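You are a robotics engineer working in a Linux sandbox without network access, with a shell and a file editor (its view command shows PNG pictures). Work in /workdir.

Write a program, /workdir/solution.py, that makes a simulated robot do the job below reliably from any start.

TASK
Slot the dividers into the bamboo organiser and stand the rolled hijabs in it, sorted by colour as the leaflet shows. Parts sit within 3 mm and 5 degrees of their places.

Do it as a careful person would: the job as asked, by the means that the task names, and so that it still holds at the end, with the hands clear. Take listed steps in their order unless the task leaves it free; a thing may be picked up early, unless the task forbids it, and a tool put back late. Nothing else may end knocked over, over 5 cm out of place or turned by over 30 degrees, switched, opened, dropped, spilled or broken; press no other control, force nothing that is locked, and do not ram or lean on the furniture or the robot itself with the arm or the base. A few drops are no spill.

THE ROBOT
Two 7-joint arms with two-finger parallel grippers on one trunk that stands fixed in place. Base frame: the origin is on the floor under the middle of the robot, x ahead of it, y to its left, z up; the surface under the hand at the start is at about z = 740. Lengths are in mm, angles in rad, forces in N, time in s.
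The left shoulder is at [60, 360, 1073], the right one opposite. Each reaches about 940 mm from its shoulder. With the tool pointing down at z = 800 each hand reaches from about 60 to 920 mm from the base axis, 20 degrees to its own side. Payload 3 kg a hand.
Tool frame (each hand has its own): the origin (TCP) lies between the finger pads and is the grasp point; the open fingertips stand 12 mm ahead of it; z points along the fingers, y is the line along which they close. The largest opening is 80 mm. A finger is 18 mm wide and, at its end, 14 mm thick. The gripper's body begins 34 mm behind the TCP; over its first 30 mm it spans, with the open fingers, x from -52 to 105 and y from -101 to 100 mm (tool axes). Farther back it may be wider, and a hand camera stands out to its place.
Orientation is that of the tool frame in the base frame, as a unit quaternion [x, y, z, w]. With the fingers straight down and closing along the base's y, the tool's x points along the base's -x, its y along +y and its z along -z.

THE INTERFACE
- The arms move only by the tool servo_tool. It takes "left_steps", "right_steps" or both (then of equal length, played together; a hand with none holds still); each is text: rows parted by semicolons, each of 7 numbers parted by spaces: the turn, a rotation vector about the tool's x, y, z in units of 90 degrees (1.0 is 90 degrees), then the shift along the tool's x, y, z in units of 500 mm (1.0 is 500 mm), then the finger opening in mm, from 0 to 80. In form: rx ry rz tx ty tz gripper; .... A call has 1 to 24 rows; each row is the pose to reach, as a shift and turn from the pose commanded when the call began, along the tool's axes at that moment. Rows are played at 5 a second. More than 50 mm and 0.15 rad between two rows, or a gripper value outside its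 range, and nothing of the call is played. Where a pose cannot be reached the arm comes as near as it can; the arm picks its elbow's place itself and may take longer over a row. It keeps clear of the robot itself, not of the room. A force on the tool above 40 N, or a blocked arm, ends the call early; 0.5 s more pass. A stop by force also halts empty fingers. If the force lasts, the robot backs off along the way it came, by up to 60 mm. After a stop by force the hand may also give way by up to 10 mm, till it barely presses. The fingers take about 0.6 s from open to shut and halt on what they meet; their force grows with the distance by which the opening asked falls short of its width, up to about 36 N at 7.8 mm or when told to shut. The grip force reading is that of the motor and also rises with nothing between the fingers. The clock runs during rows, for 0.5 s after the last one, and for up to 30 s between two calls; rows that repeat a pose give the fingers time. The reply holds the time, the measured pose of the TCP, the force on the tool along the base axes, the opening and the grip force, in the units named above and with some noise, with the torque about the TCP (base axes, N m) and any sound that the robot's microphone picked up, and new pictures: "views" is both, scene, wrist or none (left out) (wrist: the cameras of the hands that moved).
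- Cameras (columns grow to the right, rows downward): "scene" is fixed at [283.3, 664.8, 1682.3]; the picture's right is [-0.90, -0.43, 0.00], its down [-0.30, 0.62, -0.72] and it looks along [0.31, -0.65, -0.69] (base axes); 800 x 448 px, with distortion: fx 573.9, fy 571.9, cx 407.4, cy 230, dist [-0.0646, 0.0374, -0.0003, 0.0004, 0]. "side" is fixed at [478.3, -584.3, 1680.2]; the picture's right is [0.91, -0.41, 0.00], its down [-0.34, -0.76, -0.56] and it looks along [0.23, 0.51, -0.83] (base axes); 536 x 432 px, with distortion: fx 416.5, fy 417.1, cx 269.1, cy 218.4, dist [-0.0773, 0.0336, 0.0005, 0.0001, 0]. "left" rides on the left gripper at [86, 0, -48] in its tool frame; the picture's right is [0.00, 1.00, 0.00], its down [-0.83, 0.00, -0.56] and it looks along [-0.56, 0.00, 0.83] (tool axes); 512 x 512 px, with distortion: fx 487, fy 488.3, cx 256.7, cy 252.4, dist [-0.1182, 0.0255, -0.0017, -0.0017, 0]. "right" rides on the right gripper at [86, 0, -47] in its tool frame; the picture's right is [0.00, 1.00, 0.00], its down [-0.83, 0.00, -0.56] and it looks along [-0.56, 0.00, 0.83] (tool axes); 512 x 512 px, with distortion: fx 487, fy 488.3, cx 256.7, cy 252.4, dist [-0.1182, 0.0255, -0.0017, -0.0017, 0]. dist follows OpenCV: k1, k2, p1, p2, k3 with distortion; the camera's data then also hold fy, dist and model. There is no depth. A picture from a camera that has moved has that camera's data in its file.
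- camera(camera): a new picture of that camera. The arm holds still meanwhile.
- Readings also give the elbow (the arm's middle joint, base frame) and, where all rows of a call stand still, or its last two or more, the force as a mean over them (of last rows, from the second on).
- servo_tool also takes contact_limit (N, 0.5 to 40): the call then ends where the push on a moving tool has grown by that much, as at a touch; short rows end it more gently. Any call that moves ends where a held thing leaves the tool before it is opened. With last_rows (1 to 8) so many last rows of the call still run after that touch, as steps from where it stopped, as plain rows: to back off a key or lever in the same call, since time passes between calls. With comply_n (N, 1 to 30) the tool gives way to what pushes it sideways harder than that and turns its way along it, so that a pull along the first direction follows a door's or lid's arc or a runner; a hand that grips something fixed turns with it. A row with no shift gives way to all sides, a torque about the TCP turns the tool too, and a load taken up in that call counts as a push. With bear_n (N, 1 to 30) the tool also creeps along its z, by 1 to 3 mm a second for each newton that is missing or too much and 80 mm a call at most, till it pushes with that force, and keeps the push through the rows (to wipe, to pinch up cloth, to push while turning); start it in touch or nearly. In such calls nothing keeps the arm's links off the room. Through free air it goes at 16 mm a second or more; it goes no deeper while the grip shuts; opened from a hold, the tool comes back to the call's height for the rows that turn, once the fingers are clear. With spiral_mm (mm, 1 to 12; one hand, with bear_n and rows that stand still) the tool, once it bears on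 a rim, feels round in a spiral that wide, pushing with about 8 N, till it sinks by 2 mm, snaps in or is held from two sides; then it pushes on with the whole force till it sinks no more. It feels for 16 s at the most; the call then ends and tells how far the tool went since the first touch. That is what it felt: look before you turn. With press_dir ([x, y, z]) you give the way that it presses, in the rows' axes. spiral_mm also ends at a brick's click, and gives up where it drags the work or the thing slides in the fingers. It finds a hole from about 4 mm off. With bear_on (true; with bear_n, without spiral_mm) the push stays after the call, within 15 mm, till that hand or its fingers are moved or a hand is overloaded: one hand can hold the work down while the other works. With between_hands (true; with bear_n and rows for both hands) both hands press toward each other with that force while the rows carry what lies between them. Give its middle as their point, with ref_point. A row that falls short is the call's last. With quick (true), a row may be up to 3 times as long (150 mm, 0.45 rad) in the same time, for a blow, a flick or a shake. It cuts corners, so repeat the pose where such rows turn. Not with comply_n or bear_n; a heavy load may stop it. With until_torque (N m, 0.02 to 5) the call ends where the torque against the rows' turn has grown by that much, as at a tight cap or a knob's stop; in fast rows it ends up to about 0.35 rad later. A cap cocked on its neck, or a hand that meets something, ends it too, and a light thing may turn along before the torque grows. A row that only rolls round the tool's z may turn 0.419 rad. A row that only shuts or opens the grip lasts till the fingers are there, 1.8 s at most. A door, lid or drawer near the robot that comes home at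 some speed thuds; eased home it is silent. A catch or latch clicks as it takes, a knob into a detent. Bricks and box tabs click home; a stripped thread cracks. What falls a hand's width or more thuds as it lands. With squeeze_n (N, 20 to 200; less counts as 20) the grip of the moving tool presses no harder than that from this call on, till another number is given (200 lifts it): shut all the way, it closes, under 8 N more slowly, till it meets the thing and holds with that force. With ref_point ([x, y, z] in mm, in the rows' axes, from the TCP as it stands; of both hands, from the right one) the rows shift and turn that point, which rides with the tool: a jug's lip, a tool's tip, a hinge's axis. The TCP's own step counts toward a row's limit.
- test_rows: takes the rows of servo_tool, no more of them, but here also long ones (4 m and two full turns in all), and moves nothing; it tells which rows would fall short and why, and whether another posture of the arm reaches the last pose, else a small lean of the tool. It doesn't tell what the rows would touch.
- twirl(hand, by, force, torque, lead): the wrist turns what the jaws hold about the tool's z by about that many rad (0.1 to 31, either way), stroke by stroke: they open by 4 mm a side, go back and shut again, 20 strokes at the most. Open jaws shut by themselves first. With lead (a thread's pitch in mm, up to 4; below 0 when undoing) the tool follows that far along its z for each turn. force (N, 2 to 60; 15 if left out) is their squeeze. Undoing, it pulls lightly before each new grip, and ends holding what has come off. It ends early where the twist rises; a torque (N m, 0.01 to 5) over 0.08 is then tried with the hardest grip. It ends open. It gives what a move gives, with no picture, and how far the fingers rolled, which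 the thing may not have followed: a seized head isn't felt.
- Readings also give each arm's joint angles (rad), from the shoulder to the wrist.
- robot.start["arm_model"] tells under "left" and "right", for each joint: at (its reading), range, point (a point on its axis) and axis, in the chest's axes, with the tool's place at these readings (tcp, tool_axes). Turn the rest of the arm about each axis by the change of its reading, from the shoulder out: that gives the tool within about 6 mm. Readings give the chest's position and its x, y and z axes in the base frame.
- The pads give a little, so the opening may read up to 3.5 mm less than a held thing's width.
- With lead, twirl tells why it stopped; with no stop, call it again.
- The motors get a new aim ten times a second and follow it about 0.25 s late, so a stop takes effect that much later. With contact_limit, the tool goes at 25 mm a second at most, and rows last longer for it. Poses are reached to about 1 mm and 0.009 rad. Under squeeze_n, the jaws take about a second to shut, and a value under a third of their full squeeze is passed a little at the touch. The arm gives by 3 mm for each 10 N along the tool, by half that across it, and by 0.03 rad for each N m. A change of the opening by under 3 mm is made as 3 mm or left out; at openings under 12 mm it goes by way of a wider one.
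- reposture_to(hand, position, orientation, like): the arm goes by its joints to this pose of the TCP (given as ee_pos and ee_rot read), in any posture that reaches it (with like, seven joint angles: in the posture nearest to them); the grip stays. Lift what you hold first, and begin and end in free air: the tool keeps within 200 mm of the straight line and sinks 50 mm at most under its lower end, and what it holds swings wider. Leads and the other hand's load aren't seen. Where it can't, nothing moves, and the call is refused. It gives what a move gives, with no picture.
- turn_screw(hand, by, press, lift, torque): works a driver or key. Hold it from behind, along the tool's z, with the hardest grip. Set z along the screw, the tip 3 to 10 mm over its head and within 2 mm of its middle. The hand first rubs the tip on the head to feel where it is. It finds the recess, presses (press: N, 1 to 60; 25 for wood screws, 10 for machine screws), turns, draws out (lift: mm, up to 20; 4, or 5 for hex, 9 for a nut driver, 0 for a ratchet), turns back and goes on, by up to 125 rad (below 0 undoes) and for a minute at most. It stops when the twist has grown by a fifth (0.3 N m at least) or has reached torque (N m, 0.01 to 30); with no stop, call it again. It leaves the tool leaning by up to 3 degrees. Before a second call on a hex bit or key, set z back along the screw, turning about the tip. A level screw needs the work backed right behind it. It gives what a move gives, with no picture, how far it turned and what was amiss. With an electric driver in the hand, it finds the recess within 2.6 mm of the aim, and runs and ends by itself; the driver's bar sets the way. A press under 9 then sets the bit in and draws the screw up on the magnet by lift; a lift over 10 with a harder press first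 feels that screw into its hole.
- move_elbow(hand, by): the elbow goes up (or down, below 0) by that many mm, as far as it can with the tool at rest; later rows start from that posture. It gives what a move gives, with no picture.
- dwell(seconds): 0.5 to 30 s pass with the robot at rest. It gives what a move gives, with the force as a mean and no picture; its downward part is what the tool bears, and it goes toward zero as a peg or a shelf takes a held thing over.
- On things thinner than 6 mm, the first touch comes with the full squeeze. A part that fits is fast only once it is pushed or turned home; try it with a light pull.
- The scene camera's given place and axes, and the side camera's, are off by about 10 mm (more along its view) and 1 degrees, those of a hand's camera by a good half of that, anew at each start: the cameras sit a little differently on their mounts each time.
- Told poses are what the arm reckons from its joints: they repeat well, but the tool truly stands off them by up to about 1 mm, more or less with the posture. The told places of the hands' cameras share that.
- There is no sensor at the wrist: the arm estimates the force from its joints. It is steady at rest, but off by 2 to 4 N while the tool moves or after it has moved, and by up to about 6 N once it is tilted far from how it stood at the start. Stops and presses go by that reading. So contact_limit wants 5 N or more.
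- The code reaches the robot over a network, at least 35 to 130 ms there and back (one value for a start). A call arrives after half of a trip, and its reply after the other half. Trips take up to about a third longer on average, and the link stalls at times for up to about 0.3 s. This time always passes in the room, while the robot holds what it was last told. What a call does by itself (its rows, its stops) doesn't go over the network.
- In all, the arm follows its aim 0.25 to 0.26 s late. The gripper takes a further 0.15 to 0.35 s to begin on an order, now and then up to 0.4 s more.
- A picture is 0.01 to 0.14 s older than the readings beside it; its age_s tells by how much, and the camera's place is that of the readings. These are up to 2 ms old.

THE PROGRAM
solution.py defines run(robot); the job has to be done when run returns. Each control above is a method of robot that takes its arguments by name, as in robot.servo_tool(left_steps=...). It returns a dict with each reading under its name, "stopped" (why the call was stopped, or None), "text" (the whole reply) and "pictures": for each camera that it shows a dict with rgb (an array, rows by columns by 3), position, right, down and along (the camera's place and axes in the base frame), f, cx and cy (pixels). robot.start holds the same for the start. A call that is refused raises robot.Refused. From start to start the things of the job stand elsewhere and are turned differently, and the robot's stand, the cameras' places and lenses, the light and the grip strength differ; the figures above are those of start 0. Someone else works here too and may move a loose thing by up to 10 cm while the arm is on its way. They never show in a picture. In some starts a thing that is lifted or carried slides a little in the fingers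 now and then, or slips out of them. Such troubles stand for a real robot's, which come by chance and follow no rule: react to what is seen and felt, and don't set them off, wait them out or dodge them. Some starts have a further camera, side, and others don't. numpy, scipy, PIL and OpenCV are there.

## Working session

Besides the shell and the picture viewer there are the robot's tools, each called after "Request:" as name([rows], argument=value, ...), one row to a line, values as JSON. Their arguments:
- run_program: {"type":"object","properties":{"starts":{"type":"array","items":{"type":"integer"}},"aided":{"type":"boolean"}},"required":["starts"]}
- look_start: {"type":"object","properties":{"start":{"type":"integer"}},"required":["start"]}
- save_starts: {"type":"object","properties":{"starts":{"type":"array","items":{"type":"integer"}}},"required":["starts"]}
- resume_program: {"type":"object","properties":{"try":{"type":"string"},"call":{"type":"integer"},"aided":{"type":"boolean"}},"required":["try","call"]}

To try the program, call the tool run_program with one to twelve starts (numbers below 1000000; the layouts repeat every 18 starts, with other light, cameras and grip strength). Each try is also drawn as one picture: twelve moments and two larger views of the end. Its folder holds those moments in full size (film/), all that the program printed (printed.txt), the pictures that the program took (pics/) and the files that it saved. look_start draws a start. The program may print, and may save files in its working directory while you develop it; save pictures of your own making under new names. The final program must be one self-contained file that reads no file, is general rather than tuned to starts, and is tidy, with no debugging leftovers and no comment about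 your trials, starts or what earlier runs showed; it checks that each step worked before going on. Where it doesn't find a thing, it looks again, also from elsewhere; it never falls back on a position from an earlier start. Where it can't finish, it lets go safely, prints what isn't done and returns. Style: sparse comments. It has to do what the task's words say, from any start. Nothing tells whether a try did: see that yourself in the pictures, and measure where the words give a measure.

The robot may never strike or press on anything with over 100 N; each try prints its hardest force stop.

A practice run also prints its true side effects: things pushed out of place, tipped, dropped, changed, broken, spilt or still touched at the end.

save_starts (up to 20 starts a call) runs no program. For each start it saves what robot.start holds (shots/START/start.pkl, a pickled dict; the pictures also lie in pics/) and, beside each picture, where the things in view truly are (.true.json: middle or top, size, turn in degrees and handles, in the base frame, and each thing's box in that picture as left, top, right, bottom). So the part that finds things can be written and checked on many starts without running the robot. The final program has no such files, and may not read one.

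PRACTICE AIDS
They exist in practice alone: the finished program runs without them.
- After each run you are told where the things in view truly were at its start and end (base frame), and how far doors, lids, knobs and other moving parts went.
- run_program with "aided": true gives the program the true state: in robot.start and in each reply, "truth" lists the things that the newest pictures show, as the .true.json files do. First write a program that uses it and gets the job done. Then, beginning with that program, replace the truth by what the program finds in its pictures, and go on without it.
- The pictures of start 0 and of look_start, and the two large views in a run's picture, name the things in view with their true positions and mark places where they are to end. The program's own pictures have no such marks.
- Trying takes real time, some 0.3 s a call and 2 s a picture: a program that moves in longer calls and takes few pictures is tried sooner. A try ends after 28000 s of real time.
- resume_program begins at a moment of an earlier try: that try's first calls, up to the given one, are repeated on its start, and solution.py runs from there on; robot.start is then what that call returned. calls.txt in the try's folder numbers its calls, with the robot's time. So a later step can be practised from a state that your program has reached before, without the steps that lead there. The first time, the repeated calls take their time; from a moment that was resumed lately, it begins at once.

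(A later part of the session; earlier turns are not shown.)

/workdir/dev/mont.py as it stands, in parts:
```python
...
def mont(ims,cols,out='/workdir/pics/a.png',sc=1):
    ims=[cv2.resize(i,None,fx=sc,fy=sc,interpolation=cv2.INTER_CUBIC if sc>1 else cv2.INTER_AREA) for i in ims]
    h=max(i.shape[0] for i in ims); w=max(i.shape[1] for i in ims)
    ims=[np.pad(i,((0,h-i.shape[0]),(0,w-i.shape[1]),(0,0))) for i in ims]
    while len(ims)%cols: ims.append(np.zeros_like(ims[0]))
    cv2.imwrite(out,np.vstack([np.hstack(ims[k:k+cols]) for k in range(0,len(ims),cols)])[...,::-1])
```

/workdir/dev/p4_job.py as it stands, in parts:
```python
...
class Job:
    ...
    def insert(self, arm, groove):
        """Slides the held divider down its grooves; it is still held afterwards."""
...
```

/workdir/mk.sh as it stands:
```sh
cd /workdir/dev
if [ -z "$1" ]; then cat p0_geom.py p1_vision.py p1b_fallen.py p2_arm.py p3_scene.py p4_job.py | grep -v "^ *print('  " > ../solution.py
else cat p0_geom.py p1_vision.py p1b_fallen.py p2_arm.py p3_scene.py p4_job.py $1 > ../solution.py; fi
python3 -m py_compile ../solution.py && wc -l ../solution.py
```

```bash
cd /workdir; sed -n 1480,1900p solution.py
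```

```text
        return min(costs), places[int(np.argmin(costs))]

    def plan_divider(self, divider, groove, but=()):
        """The best (cost, arm, hold, lean) for taking a divider; lean is None for a hold by its long edges."""
        best, ignored = NO_PLAN, [divider, *but]
        pitches = (0, 8, -8) if divider.racked else (0, 8, -8, 20, -20)
        for arm, (base, hold) in itertools.product(self.arms, face_holds(divider, pitches)):
            if base > best[0]:
                continue
            base += self.plan_seat(arm, divider, hold, groove, but)[0]
            for lean in (0, 3, -3, 6, -6, 9, -9, 12, -12):
                total = base + abs(lean) / 2.5
                if total < best[0]:
                    total += max(self.cost(arm, pose, 18, ignored) for pose in leaned(divider, hold, lean))
                if total < best[0]:
                    best = (total, arm, hold, lean)
        if divider.racked:
            return best
        across = [(10, 0, 0)] + [(4, pitch, lean) for pitch in (0, 15, -15, 30, -30) for lean in (0, 7, -7)]
        for arm, side, yaw, offset, (depth, pitch, lean) in itertools.product(
                self.arms, (90, -90), (0, 180), span(divider.half[0] - 16, 16), across):
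            hold = shift(offset) @ turn('x', side) @ tool((0, 0, depth), yaw, pitch, lean)
            total = 8 + depth / 6 + abs(pitch) / 12 + abs(lean) / 3 + abs(abs(offset) - 64) / 20
            if total < best[0]:
                total += self.cost(arm, divider.pose @ hold, 70, ignored, touch=17 - depth)
            if total < best[0]:
                best = (total, arm, hold, None)
        return best

    def plan_handover(self, arm, groove):
        """The best (cost, the divider's pose in the air, the other hand's hold)."""
        taker, divider, given = self.other(arm), arm.held, inv(arm.in_hand)
        best = NO_PLAN[:3]
        for base, hold in face_holds(divider, (0, 8, -8)):
            points = carry(hold, np.vstack(hand_points(30)))
            room = min(solid.distance(points).min() for solid in hand_solids(given, arm.opening))
            if room < 12:
                continue
            base += 100 / room + self.plan_seat(taker, divider, hold, groove)[0]
            for yaw in range(0, 360, 15):
                pose = shift(500, 0, 1010) @ turn('z', yaw) @ turn('x', -45 * np.sign(given[1, 2]))
                total = base + 8 * (0.71 - taker.side * pose[1, 2])
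                if total < best[0]:
                    total += self.cost(arm, pose @ given, 58, [divider]) + self.cost(taker, pose @ hold, 30, [divider])
                if total < best[0]:
                    best = (total, pose, hold)
        return best

    def post_spotter(self, arm, divider, hold, groove):
        """Sets the other arm where its camera sees most of a divider that this one holds over the groove."""
        spotter, tray = self.other(arm), self.scene.tray
        hanging = Divider(raised(tray.pose @ self.plan_seat(arm, divider, hold, groove)[1], 70), divider.is_long)
        target = (hanging.at + tray.at) / 2 + (0, 0, 10)
        best = (-np.inf, None)
        for turned, distance in itertools.product((0, 20, -20, 40, -40, 180, 160, 200, 140, 220), (420, 370)):
            pose = spotter.aimed(target, distance, heading(hanging.pose) + 90 + turned, 16)
            if spotter.spare_reach(pose) > 15 and pose[0, 3] < hanging.at[0] + 40:
                eye = (pose @ spotter.camera)[:3, 3]
                points = carry(hanging.pose, hanging.edges(eye)[0])
                hidden = np.any([solid.hides(eye, points, 1.5) for solid in hand_solids(hanging.pose @ hold, 4)], 0)
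                aside = spotter.side * (pose[1, 3] - hanging.at[1])
                best = max(best, (np.sum(~hidden) + min(aside, 120), pose), key=lambda entry: entry[0])
        require(best[1] is not None, "the groove can't be watched")
        self.travel(spotter, best[1], 80)

    def pinch(self, arm, divider, hold, lean, opening):
        """From above a divider's top edge, takes it by its faces."""
        view, other, before = arm.look(), self.other(arm), divider.pose
        others = self.scene.rolls + self.scene.tray.parts() + hand_solids(other.pose, other.opening)
        search_edges([view], divider, {1: span(opening / 3, 0.5), 5: span(opening / 900, 0.005)}, others)
        share, visible = fit_edges([view], divider, (0, 5, 0, 0, 0, 0.05), others)
        if share < 0.45 or visible < 30:
            divider.pose = before
        straddle, grasp = leaned(divider, hold, lean)
        if share < 0.45 and (divider.racked or visible > 60):
            self.shun(arm, grasp, 'it has been moved')
        arm.move(grip=opening)
        self.reach(arm, leaned(divider, hold, lean, 22)[0], goal=grasp)
        self.reach(arm, straddle, goal=grasp, step=3, contact_limit=8)
        arm.move(grasp, grip=0, step=2, rest=5)
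        if not 1.5 < arm.opening < 6:
            self.shun(arm, grasp, 'the grip missed it')
        divider.pose = arm.pose @ inv(hold)
        arm.take(divider)

    def lift_divider(self, divider, groove):
        """Takes a divider, first moving any rolls that are in the way; False if the hand can't get at it."""
        scene = self.scene
        _, arm, hold, lean = self.plan_divider(divider, groove)
        while arm is None:
            if not self.make_room(divider, lambda but: self.plan_divider(divider, groove, but)):
                return False
            _, arm, hold, lean = self.plan_divider(divider, groove)
        self.overlook_tray(arm)
        if lean is None:
            grasp = divider.pose @ hold
            self.travel(arm, backed(grasp, 30), 70, goal=grasp)
            arm.move(grasp, step=2, contact_limit=7)
            arm.move(grip=0)
            if not 54 < arm.opening < 60:
                self.shun(arm, grasp, 'the grip missed it')
            arm.take(divider)
            arm.in_hand[1, 3] = 0
            way = raised(arm.aim, 30)
        else:
            hover, grasp = leaned(divider, hold, lean, 70)
            self.travel(arm, hover, 80, goal=grasp)
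            if divider.racked:
                self.post_spotter(arm, divider, hold, groove)
            self.pinch(arm, divider, hold, lean, 18)
            way = divider.pose @ shift(z=20) @ hold
        if not divider.racked:
            scene.lost_dividers.pop()
        self.reach(arm, way, step=10)
        return True

    def hand_over(self, arm, groove):
        """Passes a divider that is held by its edges to the other hand, which takes it by its faces."""
        taker, divider = self.other(arm), arm.held
        _, pose, hold = self.plan_handover(arm, groove)
        require(hold is not None, "it can't be handed over")
        self.park(taker)
        self.travel(arm, pose @ inv(arm.in_hand), height=1010)
        divider.pose = arm.pose @ arm.in_hand
        self.travel(taker, leaned(divider, hold, 0, 70)[0], 80, goal=divider.pose @ hold)
        self.pinch(taker, divider, hold, 0, 32)
        arm.release(76)
        self.reach(arm, backed(arm.aim, 70), step=15)
        self.park(arm)

    def spot(self, arm):
        """This hand's own view of its work, and the other's in this hand's reckoning."""
        own, view = arm.look(), self.other(arm).look()
        view.blockers += hand_solids(arm.pose, arm.opening)
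        require(self.scene.refine_tray(own) and self.scene.anchor(view), 'the organiser has been moved')
        return own, view

    def measure_hold(self, arm):
        """Finds how the divider has slid or turned between the fingers."""
        scene, divider = self.scene, arm.held
        view = self.spot(arm)[1]
        others = scene.solids([divider])
        for wide in (3, 1):
            search_edges([view], divider, {0: wide * span(4, 0.5), 2: wide * span(5, 0.5),
                                           4: wide * span(0.07, 0.005)}, others)
        share, _ = fit_edges([view], divider, (5, 0, 5, 0, 0.06, 0), others)
        require(share > 0.5, "it isn't seen in the hand")
        arm.in_hand = inv(arm.pose) @ divider.pose

    def insert(self, arm, groove):
        """Slides the held divider down its grooves; it is still held afterwards."""
        scene, divider = self.scene, arm.held
        place = self.plan_seat(arm, divider, inv(arm.in_hand), groove)[1]

        def hand(above, nudge=(0, 0)):
            return raised(scene.tray.pose @ place @ shift(*nudge), above) @ inv(arm.in_hand)

        divider.pose = arm.aim @ arm.in_hand
        start = raised(arm.aim, max(0, RIM + 51 - divider.lowest))
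        height = max(start[2, 3], at_height(hand(0), 912)[2, 3])
        halfway = shift(*(hand(0) - start)[:2, 3] / 2) @ start
        self.reach(arm, start, halfway, at_height(hand(0), height), hand(88), goal=hand(0), rest=1)
        for nudge in ((0, 0), (0, 0), (0, 1.2), (0, -1.2), (1.2, 0), (-1.2, 0)):
            for _ in range(3):
                self.measure_hold(arm)
                off = apart(arm.pose, hand(88))
                if off[0] < 3 and off[1] < 1.5:
                    break
                self.reach(arm, hand(88), rest=1)
            self.reach(arm, hand(64, nudge), step=10, rest=1)
            arm.settle(hand(64, nudge), 0.6)
            entered, before = arm.move(hand(46, nudge), step=2, contact_limit=8), arm.in_hand
            self.measure_hold(arm)
            if entered and apart(before, arm.in_hand)[1] < 1.5:
                arm.move(raised(arm.aim, -45.5), step=4, contact_limit=10)
                if arm.pose[2, 3] < hand(16)[2, 3]:
                    return
            self.reach(arm, at_height(arm.aim, hand(88)[2, 3]), step=10, rest=1)
        raise Trouble("it didn't go into its grooves")

    def slot(self, is_long, groove):
        scene = self.scene
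        if not self.holder() and scene.lost_dividers:
            divider, seated = self.find_lost_divider(is_long, groove)
            if seated:
                return scene.fit(divider, groove)
            scene.lying.append(divider)
            require(self.lift_divider(divider, groove) or not scene.over_tray(divider), "the hand can't get at it")
        if self.holder() and slant(inv(self.holder().in_hand)) > 50:
            self.hand_over(self.holder(), groove)
        arm = self.holder()
        if arm:
            self.park(arm)
            self.post_spotter(arm, arm.held, inv(arm.in_hand), groove)
        else:
            require(self.lift_divider(self.find_divider(is_long), groove), "the hand can't get at it")
            arm = self.holder()
        divider = arm.held
        self.insert(arm, groove)
        arm.release(18)
        scene.lose(divider)
        self.reach(arm, raised(arm.aim, 110), rest=1)
        require(scene.seated(self.spot(arm), is_long, groove), "it isn't right down in its grooves")
        scene.fit(divider, groove)

    # rolls

    def plan_stand(self, arm, roll, hold, place):
        """The cost of the best turn for standing a held roll down, with the fingers on a diagonal, and that turn."""
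        diagonal = 45 - heading(hold @ FLIP)
        return min((self.cost(arm, place @ turn('z', diagonal + yaw) @ hold, 60, [roll]), diagonal + yaw)
                   for yaw in range(0, 360, 90))

    def plan_roll(self, roll, place):
        """The best (cost, arm, hold) for taking a standing roll to this place, or to any."""
        best = NO_PLAN[:3]
        for arm, pitch in itertools.product(self.arms, (0, 6, 12, 18)):
            hold = tool((0, 0, ROLL_HALF[2] - 17), 0, pitch)
            base = pitch / 4 - arm.side * roll.at[1] / 300
            if base > best[0]:
                continue
            cost, yaw = min((self.cost(arm, roll.pose @ turn('z', yaw) @ hold, 66, [roll]), yaw)
                            for yaw in range(0, 360, 15))
            total = base + cost + (0 if place is None else self.plan_stand(arm, roll, hold, place)[0])
            if total < best[0]:
                best = (total, arm, turn('z', yaw) @ hold)
        return best

    def plan_aside(self, arm, roll, hold, away_from=None):
        """The best (cost, pose) on the table for a held roll: standing, or else ready to be turned further up."""
        tipped, rest = resting(hold)
        spin = turn('z', -np.degrees(np.arctan2(hold[1, 2], hold[0, 2])))
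        next_hold = tool((0, 0, 29 if tipped == 90 else -29), 0, tipped - 45)
        spots = [spot for spot in self.scene.free_spots(roll.at, 62 if slant(hold) < 20 else 80)
                 if away_from is None or away_from.distance(spot) > 150]
        best = NO_PLAN[:2]
        for (rank, spot), yaw in itertools.product(enumerate(spots[:150:5]), range(0, 360, 30)):
            place, total = shift(*spot) @ turn('z', yaw) @ rest, rank / 5
            if total < best[0]:
                total += self.cost(arm, place @ spin @ hold, 66, [roll])
            if total < best[0] and tipped:
                total += min(self.cost(either, place @ next_hold, 66, [roll]) for either in self.arms)
            if total < best[0]:
                best = (total, place @ spin)
        return best

    def plan_fallen(self, roll, but=()):
        """The best (cost, arm, hold) for taking a fallen roll and putting it down nearer to standing."""
        plans = []
        for arm, (drawback, hold) in itertools.product(self.arms, fallen_holds(roll)):
            grasp = roll.pose @ hold
            cost = drawback + slant(grasp) / 25 + 4 * abs(grasp[2, 1]) + self.cost(arm, grasp, 66, [roll, *but])
            plans.append((cost, arm, hold))
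        plans.sort(key=lambda plan: plan[0])
        return next((plan for plan in plans[:30] if plan[0] < np.inf
                     and (but or self.plan_aside(plan[1], roll, plan[2])[0] < np.inf)), NO_PLAN[:3])

    def grip_roll(self, arm, roll, hold):
        grasp = roll.pose @ hold
        self.reach(arm, grasp, step=5, contact_limit=8)
        arm.move(grip=0)
        if not 43 < arm.opening < 51:
            self.scene.lose(roll)
            self.shun(arm, grasp, 'the grip missed it')
        arm.take(roll)
        arm.in_hand[1, 3] = 0
        return arm

    def turn_up(self, roll):
        """Brings a fallen roll a step nearer to standing on the table."""
        _, arm, hold = self.plan_fallen(roll)
        if arm is None:
            return require(self.make_room(roll, lambda but: self.plan_fallen(roll, but)), "the hand can't get at it")
        self.park(self.other(arm))
        self.travel(arm, backed(roll.pose @ hold, 55), 66, goal=roll.pose @ hold)
        self.grip_roll(arm, roll, hold)
        self.reach(arm, raised(arm.aim, 40), step=10)
        self.put_aside(arm)

    def fetch_roll(self, colour, place=None):
        scene = self.scene
        roll = self.find_roll(colour)
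        _, arm, hold = self.plan_roll(roll, None if place is None else scene.tray.pose @ place)
        if arm is None and place is not None:
            self.clear_away(colour)
            raise Trouble("one hand can't take it all the way")
        require(arm, "the hand can't get at it")
        self.park(self.other(arm))
        self.travel(arm, raised(roll.pose @ hold, 75), 66)
        expected = roll.at
        scene.note_rolls(arm.look())
        if roll.seen_in < scene.pictures:
            scene.forget(roll)
        require(scene.roll(colour) is roll and np.linalg.norm(roll.at - expected) < 8, 'it has been moved')
        self.reach(arm, raised(roll.pose @ hold, 36))
        return self.grip_roll(arm, roll, hold)

    def put_aside(self, arm, away_from=None):
        place = self.plan_aside(arm, arm.held, inv(arm.in_hand), away_from)[1]
        require(place is not None, 'there is no room to put it down')
        self.lay(arm, place)

    def clear_away(self, colour, away_from=None):
        self.put_aside(self.fetch_roll(colour), away_from)
        self.find_roll(colour)

    def set_down(self, arm, cell):
        scene, roll = self.scene, arm.held
        place = cell @ turn('z', self.plan_stand(arm, roll, inv(arm.in_hand), scene.tray.pose @ cell)[1])

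        def hand(above):
            return raised(scene.tray.pose @ place, above) @ inv(arm.in_hand)

        self.travel(arm, at_height(hand(0), 932), height=932)
        self.reach(arm, hand(88), rest=1)
        require(scene.refine_tray(arm.look()), 'the organiser has been moved')
        self.reach(arm, hand(68), step=10)
        if arm.move(hand(3), step=4, contact_limit=10, rest=1):
            arm.settle(hand(3))
            arm.move(hand(0.3), contact_limit=10)
        require(arm.pose[2, 3] < hand(25)[2, 3], "it didn't go into its cell")
        arm.release(60)
        roll.pose = shift(*(scene.tray.pose @ place)[:3, 3])
        self.reach(arm, raised(arm.aim, 60))

    def misplacement(self, roll, colour):
        return np.linalg.norm(roll.at - (self.scene.tray.pose @ CELLS[colour])[:3, 3])

    def stand(self, colour):
        scene = self.scene
        for roll in scene.rolls:
            if roll.colour not in (colour, None) and self.misplacement(roll, colour) < 30:
                self.clear_away(roll.colour)
        arm = self.fetch_roll(colour, CELLS[colour])
        self.set_down(arm, CELLS[colour])
        scene.note_rolls(self.overlook_tray(arm))
        roll = scene.roll(colour)
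        require(roll and roll.seen_in == scene.pictures, "it isn't seen standing in its cell")
        require(self.misplacement(roll, colour) < 1.7, "it doesn't stand in the middle of its cell")

    def check_rolls(self):
        self.scene.note_rolls(self.overlook_tray(self.nearer(self.scene.tray.at)))
        for colour in CELLS:
            roll = self.find_roll(colour)
            if self.misplacement(roll, colour) > 2.1:
                self.stand(colour)

    # the whole

    def withdraw(self):
        for arm in sorted(self.arms, key=lambda a: (a.held is not None, -a.aim[2, 3])):
            low = arm.aim[2, 3] < TRAVEL - 25
            if not arm.held and (low or self.holder()):
                if arm.grip < arm.opening - 1:
                    arm.move(grip=arm.opening + 12)
                arm.move(backed(arm.aim, 45), step=15)
            if arm.aim[2, 3] < TRAVEL - 25:
                arm.move(at_height(arm.aim, TRAVEL), step=20)
            if not arm.held and arm.aim[2, 3] >= TRAVEL - 25:
                arm.move(arm.home)

    def recover(self):
        """After a step has failed: hands up, the tray found afresh, and every roll standing."""
        self.withdraw()
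        if self.scene.leaflet:
            arm = self.holder()
            self.overlook_tray(self.other(arm) if arm else self.nearer(self.scene.tray.at))
            if arm and isinstance(arm.held, Roll):
                self.put_aside(arm)
            for colour in list(self.scene.strays):
                self.find_roll(colour)

    def insist(self, step, *arguments):
        """Tries a step till it works; gives the last trouble if it never does."""
        for attempt in range(ATTEMPTS):
            try:
                if attempt:
                    self.recover()
                step(*arguments)
                return None
            except Exception as error:
                trouble = error
                if isinstance(trouble, Dropped):
                    self.scene.lose(trouble.thing)
        return trouble

    def retire(self):
        """Puts down whatever is still held, and takes the hands away."""
        self.withdraw()
        arm = self.holder()
        if arm and isinstance(arm.held, Roll):
            self.put_aside(arm)
        elif arm:
            spot = shift(*self.scene.free_spots(arm.held.at, 140)[0]) @ shift(z=LONG_HALF[2])
            places = [arm.came_from] + [spot @ turn('z', yaw) for yaw in range(0, 360, 45)]
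            self.lay(arm, max(places, key=lambda place: place[2, 3] < RIM + 60 and self.cost(
                arm, place @ inv(arm.in_hand), arm.opening + 16, [arm.held], 13) < np.inf))
        for arm in self.arms:
            self.park(arm)

    def do(self):
        steps = [('looking over the table', self.survey)]
        steps += [('slotting divider %d' % (n + 1), self.slot, *groove) for n, groove in enumerate(GROOVES)]
        steps += [('standing the %s hijab' % colour, self.stand, colour) for colour in CELLS]
        steps += [('checking the hijabs', self.check_rolls)]
        for done, (_, step, *arguments) in enumerate(steps):
            trouble = self.insist(step, *arguments)
            if trouble:
                print('Not done: %s (%s).' % (', '.join(left[0] for left in steps[done:]), trouble))
                break
        trouble = self.insist(self.retire)
        if trouble:
            print('Not done: taking the hands away (%s).' % trouble)


def run(robot):
    Job(robot).do()
```

```bash
cd /workdir; cat dev/mk.sh; cat dev/dbg.py; ls dev; awk '{printf "%s:%s:%s ", $1,$2,substr($4,1,3)}' runs/026_start207/calls.txt | head -c 5000
```

```text
import pickle, traceback, sys
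np.set_printoptions(precision=1, suppress=True, linewidth=200)
_LOG = []; _CALLS = []
_look, _run, _move = Arm.look, run, Arm.move
class _Spy:
    def __init__(self, robot): self._r = robot; self.last = None; self.n = 0
    def __getattr__(self, k):
        v = getattr(self._r, k)
        if k in ('start', 'Refused'): return v
        def f(**a):
            self.n += 1; self.last = r = v(**a)
            for arm in (_JOB[0].arms if hasattr(_JOB[0], 'arms') else ()):
                if arm.held is not None and arm.name + '_ee_pos' in r:
                    _CALLS.append((self.n, r['time'], arm.name, type(arm.held).__name__, arm.in_hand, r[arm.name + '_ee_pos'], r[arm.name + '_ee_rot'], r[arm.name + '_gripper_width'], r['stopped'], r.get('truth'), [l for l in r['text'].split('\n') if 'sound' in l or 'hear' in l]))
            return r
        return f
def _dlook(self):
    v = _look(self)
    d = dict(v.__dict__); d['rgb'] = cv2.imencode('.png', v.rgb.astype('u1'))[1]
    d['blockers'] = [(b.pose, b.half, b.is_round) for b in v.blockers]
    d['held'] = None if self.held is None else (type(self.held).__name__, self.held.half, self.in_hand)
    d['truth'] = self.robot.last.get('truth'); d['call'] = self.robot.n; d['opening'] = self.opening
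    d['mount'] = self.mount; d['base'] = self.base; d['camera'] = self.camera
    sc = _JOB[0].scene
    d['tray'] = None if sc.tray is None else (sc.tray.pose, list(sc.tray.dividers))
    d['leaflet'] = sc.leaflet and sc.leaflet.pose
    d['rolls'] = [(r.pose, r.colour) for r in sc.rolls]
    print('  #%d look %s call %d %s' % (len(_LOG), self.name, self.robot.n, sys._getframe(1).f_code.co_name), np.round(self.reply[self.name + '_joint angles'], 1))
    _LOG.append((self.name, sys._getframe(1).f_code.co_name, d))
    return v
def _dmove(self, *a, **k):
    ok = _move(self, *a, **k)
    if not ok: print('  !! call', self.robot.n, self.name, sys._getframe(1).f_code.co_name, 'stopped:', self.reply['stopped'], self.pose[:3, 3], self.reply[self.name + '_ft_force'], self.opening, '' if self.reply['stopped'] else [l for l in self.reply['text'].split('\n') if ':' not in l[:20] or 'short' in l][:2], self.reply[self.name + '_joint angles'])
    return ok
Arm.look, Arm.move = _dlook, _dmove
_JOB = []
_init = Job.__init__
def _dinit(self, robot): _JOB.append(self); _init(self, robot)
Job.__init__ = _dinit
def _true_err(job, truth, colour):
    tt = [t for t in truth if 'organ' in t['name']]
    if not tt: return None
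    T = job.scene.tray.pose.copy(); T[:3, 3] = tt[0]['centre']; T = T @ shift(0, 1, 0)
    c = CELLS[colour][:3, 3]; c = np.r_[np.round(c[:2] / 32) * 32, c[2]]
    e = [carry(inv(T), t['centre']) - c for t in truth if 'roll' in t['name']]
    e = min(e, key=np.linalg.norm)
    return e[:2] if np.linalg.norm(e) < 20 else None
_release = Arm.release
def _drelease(self, opening):
    job = _JOB[0]; self._pred = carry(inv(job.scene.tray.pose), (self.pose @ self.in_hand)[:3, 3]); self._rot = (inv(job.scene.tray.pose) @ self.pose)[:2, :2]
    job._last = self
    return _release(self, opening)
Arm.release = _drelease
_stand = Job.stand
def _dstand(self, colour):
    try: _stand(self, colour)
    finally:
        r = self.scene.roll(colour); truth = self.arms[0].robot.last.get('truth')
        if r is not None and self.scene.tray.covers(r.at) and not self.holder() and truth:
            c = np.round(CELLS[colour][:2, 3] / 32) * 32; a = self._last; t = _true_err(self, truth, colour)
            print('   ERR', colour, a.name, *np.round(np.r_[a._pred[:2] - c, carry(inv(self.scene.tray.pose), r.at)[:2] - c, (np.nan, np.nan) if t is None else t, a._rot.ravel()], 2))
Job.stand = _dstand
def run(robot):
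    out = sys.stdout; sys.stdout = open('dbg.txt', 'w')
    try: _run(_Spy(robot))
    except Exception: traceback.print_exc(file=sys.stdout)
    try:
        job = _JOB[0]; errs = {}
        if job.arms[0].robot.last.get('truth') is not None:
            for yaw, dx in ((0, -75), (0, 75)):
                at = carry(job.scene.tray.pose, (dx, 0, 32)); job.view(job.nearer(job.scene.tray.at), at, 240, yaw, -25)
                for c in CELLS:
                    e = _true_err(job, job.arms[0].robot.last.get('truth'), c)
                    if e is not None: errs[c] = round(float(np.linalg.norm(e)), 1)
            print('FINAL', len(errs), max(errs.values(), default=None))
    except Exception: traceback.print_exc(file=sys.stdout)
    finally: pickle.dump(_LOG, open('log.pkl', 'wb'))
    pickle.dump(_CALLS, open('calls.pkl', 'wb'))
    sys.stdout.close(); sys.stdout = out
    print(''.join([l for l in open('dbg.txt') if 'Not done' in l or 'FINAL' in l or 'Error' in l or 'NOTE' in l][-4:])[:400], end='')
    print('END', _JOB[0].arms[0].reply['time'], _JOB[0].arms[1].reply['time'])
cal.pkl
cal0.pkl
cam0.py
col.pkl
d.sh
dbg.py
drop.py
e.sh
e1.py
e2.py
e3.py
e4.py
errs.py
exD.py
exR.py
kin.py
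leaf.py
lib0.py
mont.py
off.py
p0_geom.py
p1_vision.py
p1b_fallen.py
p2_arm.py
p3_scene.py
p4_job.py
st.py
t1.py
t10.py
t11.py
t12.py
t13.py
t14.py
t15.py
t16.py
t17.py
t2.py
t20.py
t21.py
t22.py
t23.py
t24.py
t25.py
t26.py
t27.py
t28.py
t29.py
t3.py
t30.py
t31.py
t32.py
t33.py
t4.py
t5.py
t6.py
t7.py
t8.py
t9.py
t_geo.py
t_tray.py
tops.pkl
v.py
v1_job.py.txt
1:0.1:cam 2:0.2:cam 3:2.2:ser 4:4.2:ser 5:4.3:cam 6:7.0:ser 7:7.1:cam 8:9.7:ser 9:9.8:cam 10:12.6:ser 11:12.8:cam 12:15.6:ser 13:15.7:cam 14:22.1:ser 15:22.2:cam 16:23.8:ser 17:23.9:cam 18:25.5:ser 19:25.6:cam 20:28.2:ser 21:28.3:cam 22:31.5:ser 23:34.6:ser 24:34.7:cam 25:37.5:ser 26:37.6:cam 27:40.2:ser 28:40.3:cam 29:43.2:ser 30:43.3:cam 31:46.1:ser 32:46.2:cam 33:52.8:ser 34:53.0:cam 35:54.6:ser 36:54.7:cam 37:56.3:ser 38:56.4:cam 39:58.4:ser 40:58.5:cam 41:67.9:ser 42:71.5:ser 43:71.6:cam 44:77.0:ser 45:77.1:cam 46:81.4:ser 47:84.2:ser 48:84.3:cam 49:86.0:ser 50:87.0:ser 51:89.2:ser 52:91.4:ser 53:92.7:ser 54:94.9:ser 55:95.0:cam 56:95.1:cam 57:96.7:ser 58:99.1:ser 59:99.2:cam 60:99.3:cam 61:102.5:ser 62:103.5:ser 63:104.9:ser 64:105.0:cam 65:105.1:cam 66:108.0:ser 67:111.7:ser 68:111.8:cam 69:116.1:ser 70:116.2:cam 71:120.5:ser 72:123.3:ser 73:123.4:cam 74:124.9:ser 75:125.9:ser 76:128.1:ser 77:130.9:ser 78:132.2:ser 79:134.8:ser 80:134.9:cam 81:135.0:cam 82:136.6:ser 83:137.7:ser 84:138.7:ser 85:139.7:ser 86:142.2:ser 87:142.3:cam 88:142.4:cam 89:145.5:ser 90:146.8:ser 91:148.2:ser 92:148.3:cam 93:148.4:cam 94:152.2:ser 95:154.6:ser 96:154.7:cam 97:158.7:ser 98:158.8:cam 99:163.9:ser 100:164.1:cam 101:168.9:ser 102:171.3:ser 103:171.4:cam 104:172.9:ser 105:173.9:ser 106:176.1:ser 107:178.2:ser 108:179.2:ser 109:180.6:ser 110:182.8:ser 111:184.1:ser 112:187.3:ser 113:190.4:ser 114:190.5:cam 115:193.7:ser 116:197.3:ser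 117:197.4:cam 118:200.1:ser 119:200.2:cam 120:201.8:ser 121:201.9:cam 122:204.8:ser 123:205.9:mov 124:206.0:cam 125:208.8:ser 126:208.9:cam 127:223.3:ser 128:225.7:ser 129:225.8:cam 130:228.4:ser 131:228.6:cam 132:230.3:ser 133:230.4:cam 134:233.3:ser 135:233.4:cam 136:236.2:ser 137:236.3:cam 138:251.7:ser 139:254.1:ser 140:254.2:cam 141:256.9:ser 142:257.0:cam 143:258.8:ser 144:258.9:cam 145:261.8:ser 146:261.9:cam 147:264.7:ser 148:264.8:cam 149:277.0:ser 150:279.6:ser 151:279.7:cam 152:282.6:ser 153:282.7:cam 154:284.5:ser 155:284.6:cam 156:287.4:ser 157:287.6:cam 158:290.4:ser 159:291.5:mov 160:291.6:cam 161:305.8:ser 162:309.4:ser 163:311.1:mov 164:311.2:cam 165:313.6:ser 166:313.8:cam 167:315.8:ser 168:315.9:cam 169:318.7:ser 170:318.8:cam 171:321.7:ser 172:321.8:cam 173:337.4:ser 174:339.8:ser 175:339.9:cam 176:342.8:ser 177:343.0:cam 178:346.2:ser 179:348.0:mov 180:348.1:cam 181:349.3:ser 182:349.4:cam 183:352.2:ser 184:352.3:cam 185:369.0:ser 186:371.9:ser 187:373.4:mov 188:373.5:cam 189:376.4:ser 190:376.5:cam 191:378.1:ser 192:378.2:cam 193:381.4:ser 194:383.0:mov 195:383.1:cam 196:385.9:ser 197:386.1:cam 198:396.7:ser 199:401.5:ser 200:404.5:ser 201:404.6:cam 202:407.8:ser 203:411.0:ser 204:411.1:cam 205:416.1:ser 206:416.2:cam 207:421.1:ser 208:423.5:ser 209:423.6:cam 210:425.1:ser 211:426.1:ser 212:428.3:ser 213:430.5:ser 214:431.7:ser 215:436.6:ser 216:436.7:cam 217:436.8:cam 218:438.3:ser 219:440.7:ser 220:440.9:cam 221:441.0:cam 222:444.1:ser 223:445.1:ser 224:446.5:ser 225:446.6:cam 226:446.7:cam 227:449.2:ser 228:451.6:ser 229:451.7:cam 230:456.7:ser 231:456.8:cam 232:461.6:ser 233:465.1:ser 234:465.2:cam 235:466.6:ser 236:467.8:ser 237:470.0:ser 238:472.8:ser 239:474.0:ser 240:478.6:ser 241:478.8:cam 242:478.9:cam 243:480.4:ser 244:481.5:ser 245:483.9:ser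 246:484.0:cam 247:484.1:cam 248:486.0:ser 249:486.1:cam 250:486.3:cam 251:487.4:ser 252:487.5:cam 253:487.6:cam 254:489.1:ser 255:490.1:ser 256:492.6:ser 257:492.7:cam 258:492.8:cam 259:495.9:ser 260:497.1:ser 261:498.6:ser 262:498.7:cam 263:498.8:cam 264:502.3:ser 265:504.5:ser 266:504.6:cam 267:508.2:ser 268:508.3:cam 269:512.9:ser 270:516.3:ser 271:516.4:cam 272:519.5:ser 273:519.6:cam 274:525.4:ser 275:528.0:ser 276:528.1:cam 277:531.0:ser 278:531.1:cam 279:535.1:ser 280:538.1:ser 281:538.2:cam 282:541.3:ser 283:541.4:cam 284:544.9:ser 285:545.0:cam 286:547.9:ser 287:548.0:cam 288:550.8:ser 289:552.8:ser 290:556.0:ser 291:556.1:cam 292:559.4:ser 293:562.7:ser 294:562.8:cam 295:564.7:ser 296:564.8:cam 297:566.2:ser 298:566.3:cam 299:568.7:ser 300:568.8:cam 301:570.1:ser 302:570.2:cam 303:582.9:ser 304:583.0:cam 305:585.7:ser 306:585.8:cam 307:588.2:ser 308:588.3:cam 309:591.2:ser 310:591.3:cam 311:594.2:ser 312:594.5:cam 313:611.9:ser 314:615.1:ser 315:615.2:cam 316:617.8:ser 317:617.9:cam 318:620.1:ser 319:620.2:cam 320:623.1:ser 321:623.2:cam 322:626.0:ser 323:626.1:cam 324:639.7:ser 325:642.4:ser 326:642.5:cam 327:645.1:ser 328:645.2:cam 329:647.8:ser 330:647.9:cam 331:651.0:ser 332:651.1:cam 333:654.1:ser 334:654.2:cam 335:668.9:ser 336:671.6:ser 337:671.8:cam 338:674.5:ser 339:674.6:cam 340:676.5:ser 341:676.6:cam 342:679.4:ser 343:679.5:cam 344:682.4:ser 345:683.5:mov 346:683.6:cam 347:698.2:ser 348:700.6:ser 349:700.8:cam 350:703.4:ser 351:703.5:cam 352:705.7:ser 353:705.8:cam 354:708.6:ser 355:708.7:cam 356:711.6:ser 357:711.7:cam 358:724.7:ser 359:728.1:ser 360:730.0:mov 361:730.1:cam 362:732.7:ser 363:732.8:cam 364:734.9:ser 365:735.0:cam 366:737.8:ser 367:737.9:cam 368:741.5:ser 369:741.6:cam 370:757.2:scat: dev/mk.sh: No such file or directory
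```

```bash
cd /workdir; cat mk.sh; ls runs/026_start207/pics | sed -n 1,130p | grep png | tr '\n' ' '; cat dev/mont.py; cat dev/off.py; cat dev/drop.py; cat dev/d.sh dev/e.sh
```

```text
cd /workdir/dev
if [ -z "$1" ]; then cat p0_geom.py p1_vision.py p1b_fallen.py p2_arm.py p3_scene.py p4_job.py | grep -v "^ *print('  " > ../solution.py
else cat p0_geom.py p1_vision.py p1b_fallen.py p2_arm.py p3_scene.py p4_job.py $1 > ../solution.py; fi
python3 -m py_compile ../solution.py && wc -l ../solution.py
000_left.png 000_right.png 000_scene.png 000_side.png 001_left.png 002_right.png 005_left.png 008_left.png 010_left.png 013_left.png 015_left.png 018_left.png 020_left.png 022_left.png 025_left.png 029_right.png 031_right.png 034_right.png 036_right.png 039_right.png 042_right.png 044_right.png 046_right.png 049_right.png 053_left.png 056_left.png 060_left.png 069_left.png 070_right.png 073_left.png 074_right.png 079_left.png 080_right.png 084_left.png 087_left.png 091_left.png 099_left.png 100_right.png 107_left.png 108_right.png 113_left.png 114_right.png 118_right.png 120_right.png 123_right.png 126_right.png 139_left.png 143_right.png 145_right.png 147_right.png 151_right.png 153_right.png 157_right.png 159_right.png 161_right.png 163_right.png 166_right.png 170_right.png 172_right.png 174_right.png 176_right.png 178_right.png 182_left.png 184_left.png 186_left.png import sys,pickle,cv2,numpy as np
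def mont(ims,cols,out='/workdir/pics/a.png',sc=1):
    ims=[cv2.resize(i,None,fx=sc,fy=sc,interpolation=cv2.INTER_CUBIC if sc>1 else cv2.INTER_AREA) for i in ims]
    h=max(i.shape[0] for i in ims); w=max(i.shape[1] for i in ims)
    ims=[np.pad(i,((0,h-i.shape[0]),(0,w-i.shape[1]),(0,0))) for i in ims]
    while len(ims)%cols: ims.append(np.zeros_like(ims[0]))
    cv2.imwrite(out,np.vstack([np.hstack(ims[k:k+cols]) for k in range(0,len(ims),cols)])[...,::-1])
for f in ('p0_geom','p1_vision','p1b_fallen','p2_arm','p3_scene','p4_job'): exec(compile(open(f'/workdir/dev/{f}.py').read(),f,'exec'))
import pickle,sys,glob,time,json,types; sys.path.insert(0,'/workdir/dev'); from mont import mont
np.set_printoptions(precision=2,suppress=True,linewidth=200)
def mk(d):
    v=View.__new__(View); v.__dict__.update(d)
    if v.rgb.ndim<3: v.rgb=cv2.imdecode(v.rgb,1)
    v.rgb=v.rgb.astype('f4'); v.blockers=[b if isinstance(b,Solid) else Solid(*b) for b in v.blockers]
    if 'mount' in d: v.pose=d.get('base',np.eye(4))@v.told@v.mount
    return v
def load(run):
    L,t=pickle.load(open(run+'/log.pkl','rb')); return [(a,b,mk(c)) for a,b,c in L],t
def views(run):
    run='/workdir/runs/'+run; out=[]
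    for a,b,c in pickle.load(open(run+'/log.pkl','rb')):
        v=mk(c); v.arm=a; v.tag=b; out.append(v)
    return out
def show(vs,cols=4,sc=.75): mont([getattr(v,'rgb',v).astype('u1') for v in vs],cols,sc=sc)
def draw(v,thing,others=(),im=None,col=(255,0,0),sc=1):
    im=cv2.resize(v.rgb.astype('u1'),None,fx=sc,fy=sc,interpolation=cv2.INTER_CUBIC) if im is None else im
    p,_=visible_edges(v,thing,others)
    for q in v.project(carry(thing.pose,p)): cv2.circle(im,tuple(np.rint(((q+.5)*sc-.5)*16).astype(int)),12,col,-1,cv2.LINE_AA,4)
    return im
RUNS=['runs/005_start14']+sorted(glob.glob('runs/006_*'))
def layout(k):
    things=[]
    for f in glob.glob(f'/workdir/shots/{k}/**/*.true.json',recursive=True):
        j=json.load(open(f)); j=j if isinstance(j,list) else j.get('things',j)
        for t in j:
            if not any(t['name']==u['name'] and t['centre']==u['centre'] for u in things): things.append(t)
    return things
def fake(k):
    r=types.SimpleNamespace(start=pickle.load(open(f'/workdir/shots/{k}/start.pkl','rb'))); r.camera=lambda camera:r.start; job=Job(r); T=layout(k); sc=job.scene
    P=lambda t:shift(*t['centre'])@turn('z',t['yaw'])
    sc.tray=Tray(P([t for t in T if t['name']=='bamboo organiser'][0]))
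    sc.rolls=[Roll(shift(*t['centre'])) for t in T if t['name']=='rolled hijab']
    sc.spare=sorted([Divider(P(t),'long' in t['name']) for t in T if 'divider' in t['name']],key=lambda d:(not d.is_long,d.at[0]))
    foot=845 if max(d.at[0] for d in sc.spare)<835 else 896
    sc.leaflet=Solid(shift(foot,0,740)@turn('y',30)@shift(50),(50,1000,400))
    return job
def scene_at(run,k,v):
    job=fake(k); sc=job.scene; sc.tray=Tray(v.tray[0]); sc.tray.dividers=list(v.tray[1]); sc.leaflet=Solid(v.leaflet,sc.leaflet.half); sc.spare=[]
    sc.rolls=[]
    for p,c in v.rolls:
        r=Roll(p); r.colour=c; sc.rolls.append(r)
    return job

# forced drops for practice: _DROPS = {number of the carry: share of the way}
_DROPS = {}; _CARRY = [0]; _RNG = []
_take0, _move1 = Arm.take, Arm.move
def _dtake(self, thing):
    _take0(self, thing); _CARRY[0] += 1; self._drop = _DROPS.pop(_CARRY[0], None)
def _fmove(self, *stops, **k):
    if self.held and getattr(self, '_drop', None) is not None and len(stops) >= 2:
        poses = [self.aim]
        for stop in stops: poses += self.between(poses[-1], stop, 45)
        n = int(np.clip(round(self._drop * (len(poses) - 1)), 0, len(poses) - 1)); self._drop = None
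        print('   FORCED DROP', type(self.held).__name__, n, len(poses) - 1, poses[n][:3, 3])
        held, self.held = self.held, None
        if n > 1: _move1(self, *poses[1:n], step=60)
        _move1(self, *poses[max(n, 1) if n else 0:n + 2], grip=70, step=60)
        self.held = held
        return _move1(self, grip=0)
    return _move1(self, *stops, **k)
Arm.take, Arm.move = _dtake, _fmove
for r in "$@"; do echo == $r; grep -v ' look ' /workdir/runs/$r/dbg.txt | grep -v -E '^   (seated|hover|hold|off|entry|ERR|check)' | sed 's/stopped in row.*as asked;.*got/touch/' | cut -c1-170 | uniq -c | sed 's/^ *1 //' ; done
for r in "$@"; do echo == $r; grep -v ' look ' /workdir/runs/$r/dbg.txt | grep -v -E '^   (hold|off|entry|ERR|check)' | sed 's/stopped in row.*as asked;.*got/touch/' | cut -c1-170 | uniq -c | sed 's/^ *1 //' ; done
```

```bash
cd /workdir; cat > /tmp/m.py <<'E'
import sys,glob,cv2,numpy as np,os
sys.path.insert(0,'/workdir/dev'); from mont import mont
run=sys.argv[1]; lo,hi=int(sys.argv[2]),int(sys.argv[3]); cols=int(sys.argv[4]); sc=float(sys.argv[5])
fs=[f for f in glob.glob(f'/workdir/runs/{run}/pics/*.png') if lo<=int(os.path.basename(f).split('_')[0])<=hi]
fs.sort(key=lambda f:int(os.path.basename(f).split('_')[0]))
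ims=[]
for f in fs:
    im=cv2.imread(f)[...,::-1].copy(); cv2.putText(im,os.path.basename(f)[:-4],(5,30),0,1,(255,0,0),2); ims.append(im)
mont(ims,cols,sc=sc); print(len(ims))
E
python3 /tmp/m.py 026_start207 120 190 5 0.6; ls runs/026_start207/pics | grep png | sort -n | awk -F_ '$1>186 && $1<620' | tr '\n' ' '
```

```text
23
188_left.png 191_left.png 197_right.png 199_right.png 201_right.png 203_right.png 205_right.png 209_right.png 211_right.png 214_right.png 216_right.png 218_right.png 223_left.png 225_left.png 227_left.png 230_left.png 232_left.png 237_left.png 240_right.png 242_right.png 246_right.png 253_right.png 254_left.png 257_right.png 258_left.png 263_right.png 264_left.png 267_right.png 269_right.png 272_right.png 280_right.png 281_left.png 285_right.png 286_left.png 288_right.png 289_left.png 291_right.png 292_left.png 297_right.png 298_left.png 302_right.png 303_left.png 306_right.png 308_right.png 311_left.png 314_left.png 317_right.png 319_right.png 322_left.png 324_left.png 326_left.png 329_left.png 333_left.png 336_right.png 338_right.png 340_right.png 342_right.png 344_right.png 347_right.png 349_right.png 351_right.png 353_right.png 355_right.png 359_left.png 361_left.png 363_left.png 365_left.png 367_left.png 370_right.png 372_right.png 375_right.png 377_right.png 379_right.png 382_left.png 384_left.png 386_left.png 388_left.png 392_left.png 395_left.png 397_left.png 399_left.png 401_left.png 403_left.png 408_right.png 410_right.png 412_right.png 414_right.png 416_right.png 419_right.png 421_right.png 425_right.png 427_right.png 429_right.png 433_left.png 435_left.png 437_left.png 440_left.png 442_left.png 447_left.png 450_right.png 452_right.png 455_left.png 457_left.png 460_right.png 462_right.png 466_left.png 468_left.png 470_left.png 472_left.png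 476_left.png 479_right.png 481_right.png 483_right.png 485_right.png 487_right.png 490_right.png 492_right.png 494_right.png 496_right.png 498_right.png 501_right.png 503_right.png 505_right.png 507_right.png 509_right.png 513_left.png 515_left.png 517_left.png 519_left.png 521_left.png 525_right.png 527_right.png 529_right.png 531_right.png 533_right.png 537_right.png 539_right.png 542_right.png 544_right.png 546_right.png 550_left.png 552_left.png 554_left.png 556_left.png 559_left.png 564_left.png 567_right.png 569_right.png 572_left.png 574_left.png 577_right.png 579_right.png 582_left.png 584_left.png 586_left.png 589_left.png 593_left.png 596_right.png 598_right.png 600_right.png 602_right.png 604_right.png 606_right.png 608_right.png 610_right.png 612_right.png 614_right.png 618_right.png 
```

View /workdir/pics/a.png

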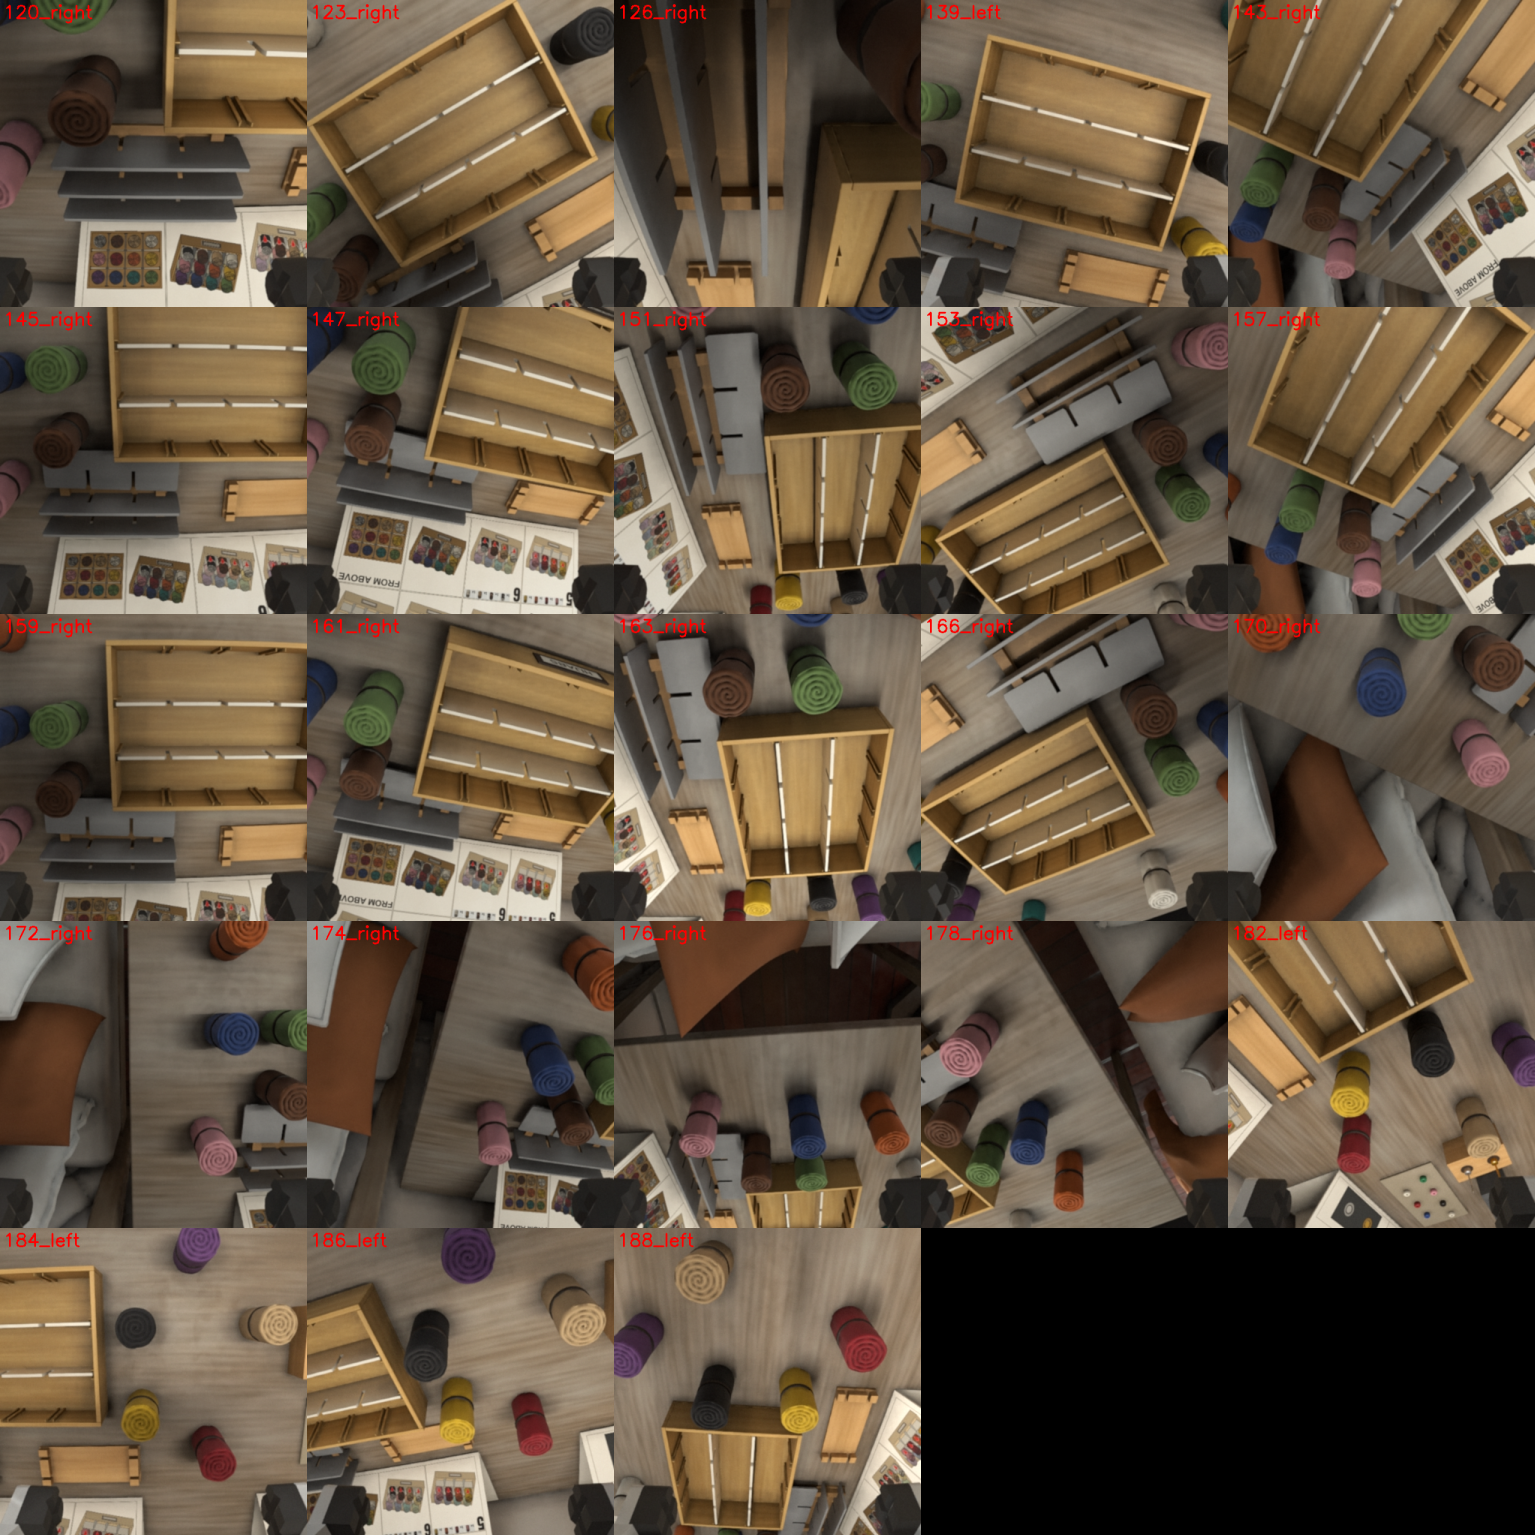

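```bash
cd /workdir; cp solution.py /workdir/dev/clean_v1.py; rm -rf dev_bak3; cp -r dev dev_bak3; cat dev/exD.py | head -80; sh mk.sh dbg.py
```

```text
_insert = Job.insert; _SEEN = set()
def _xinsert(self, arm, groove):
    if not _RNG: _RNG.append(np.random.default_rng(int(abs(self.scene.tray.at[0]) * 100)))
    n = len(self.scene.tray.dividers)
    if n not in _SEEN:
        _SEEN.add(n); arm._drop = _RNG[0].choice([0, 0.1, _RNG[0].uniform(0.1, 1), _RNG[0].uniform(0.1, 1)])
    return _insert(self, arm, groove)
Job.insert = _xinsert
Job.stand = Job.check_rolls = lambda *a: None
1989 ../solution.py
```

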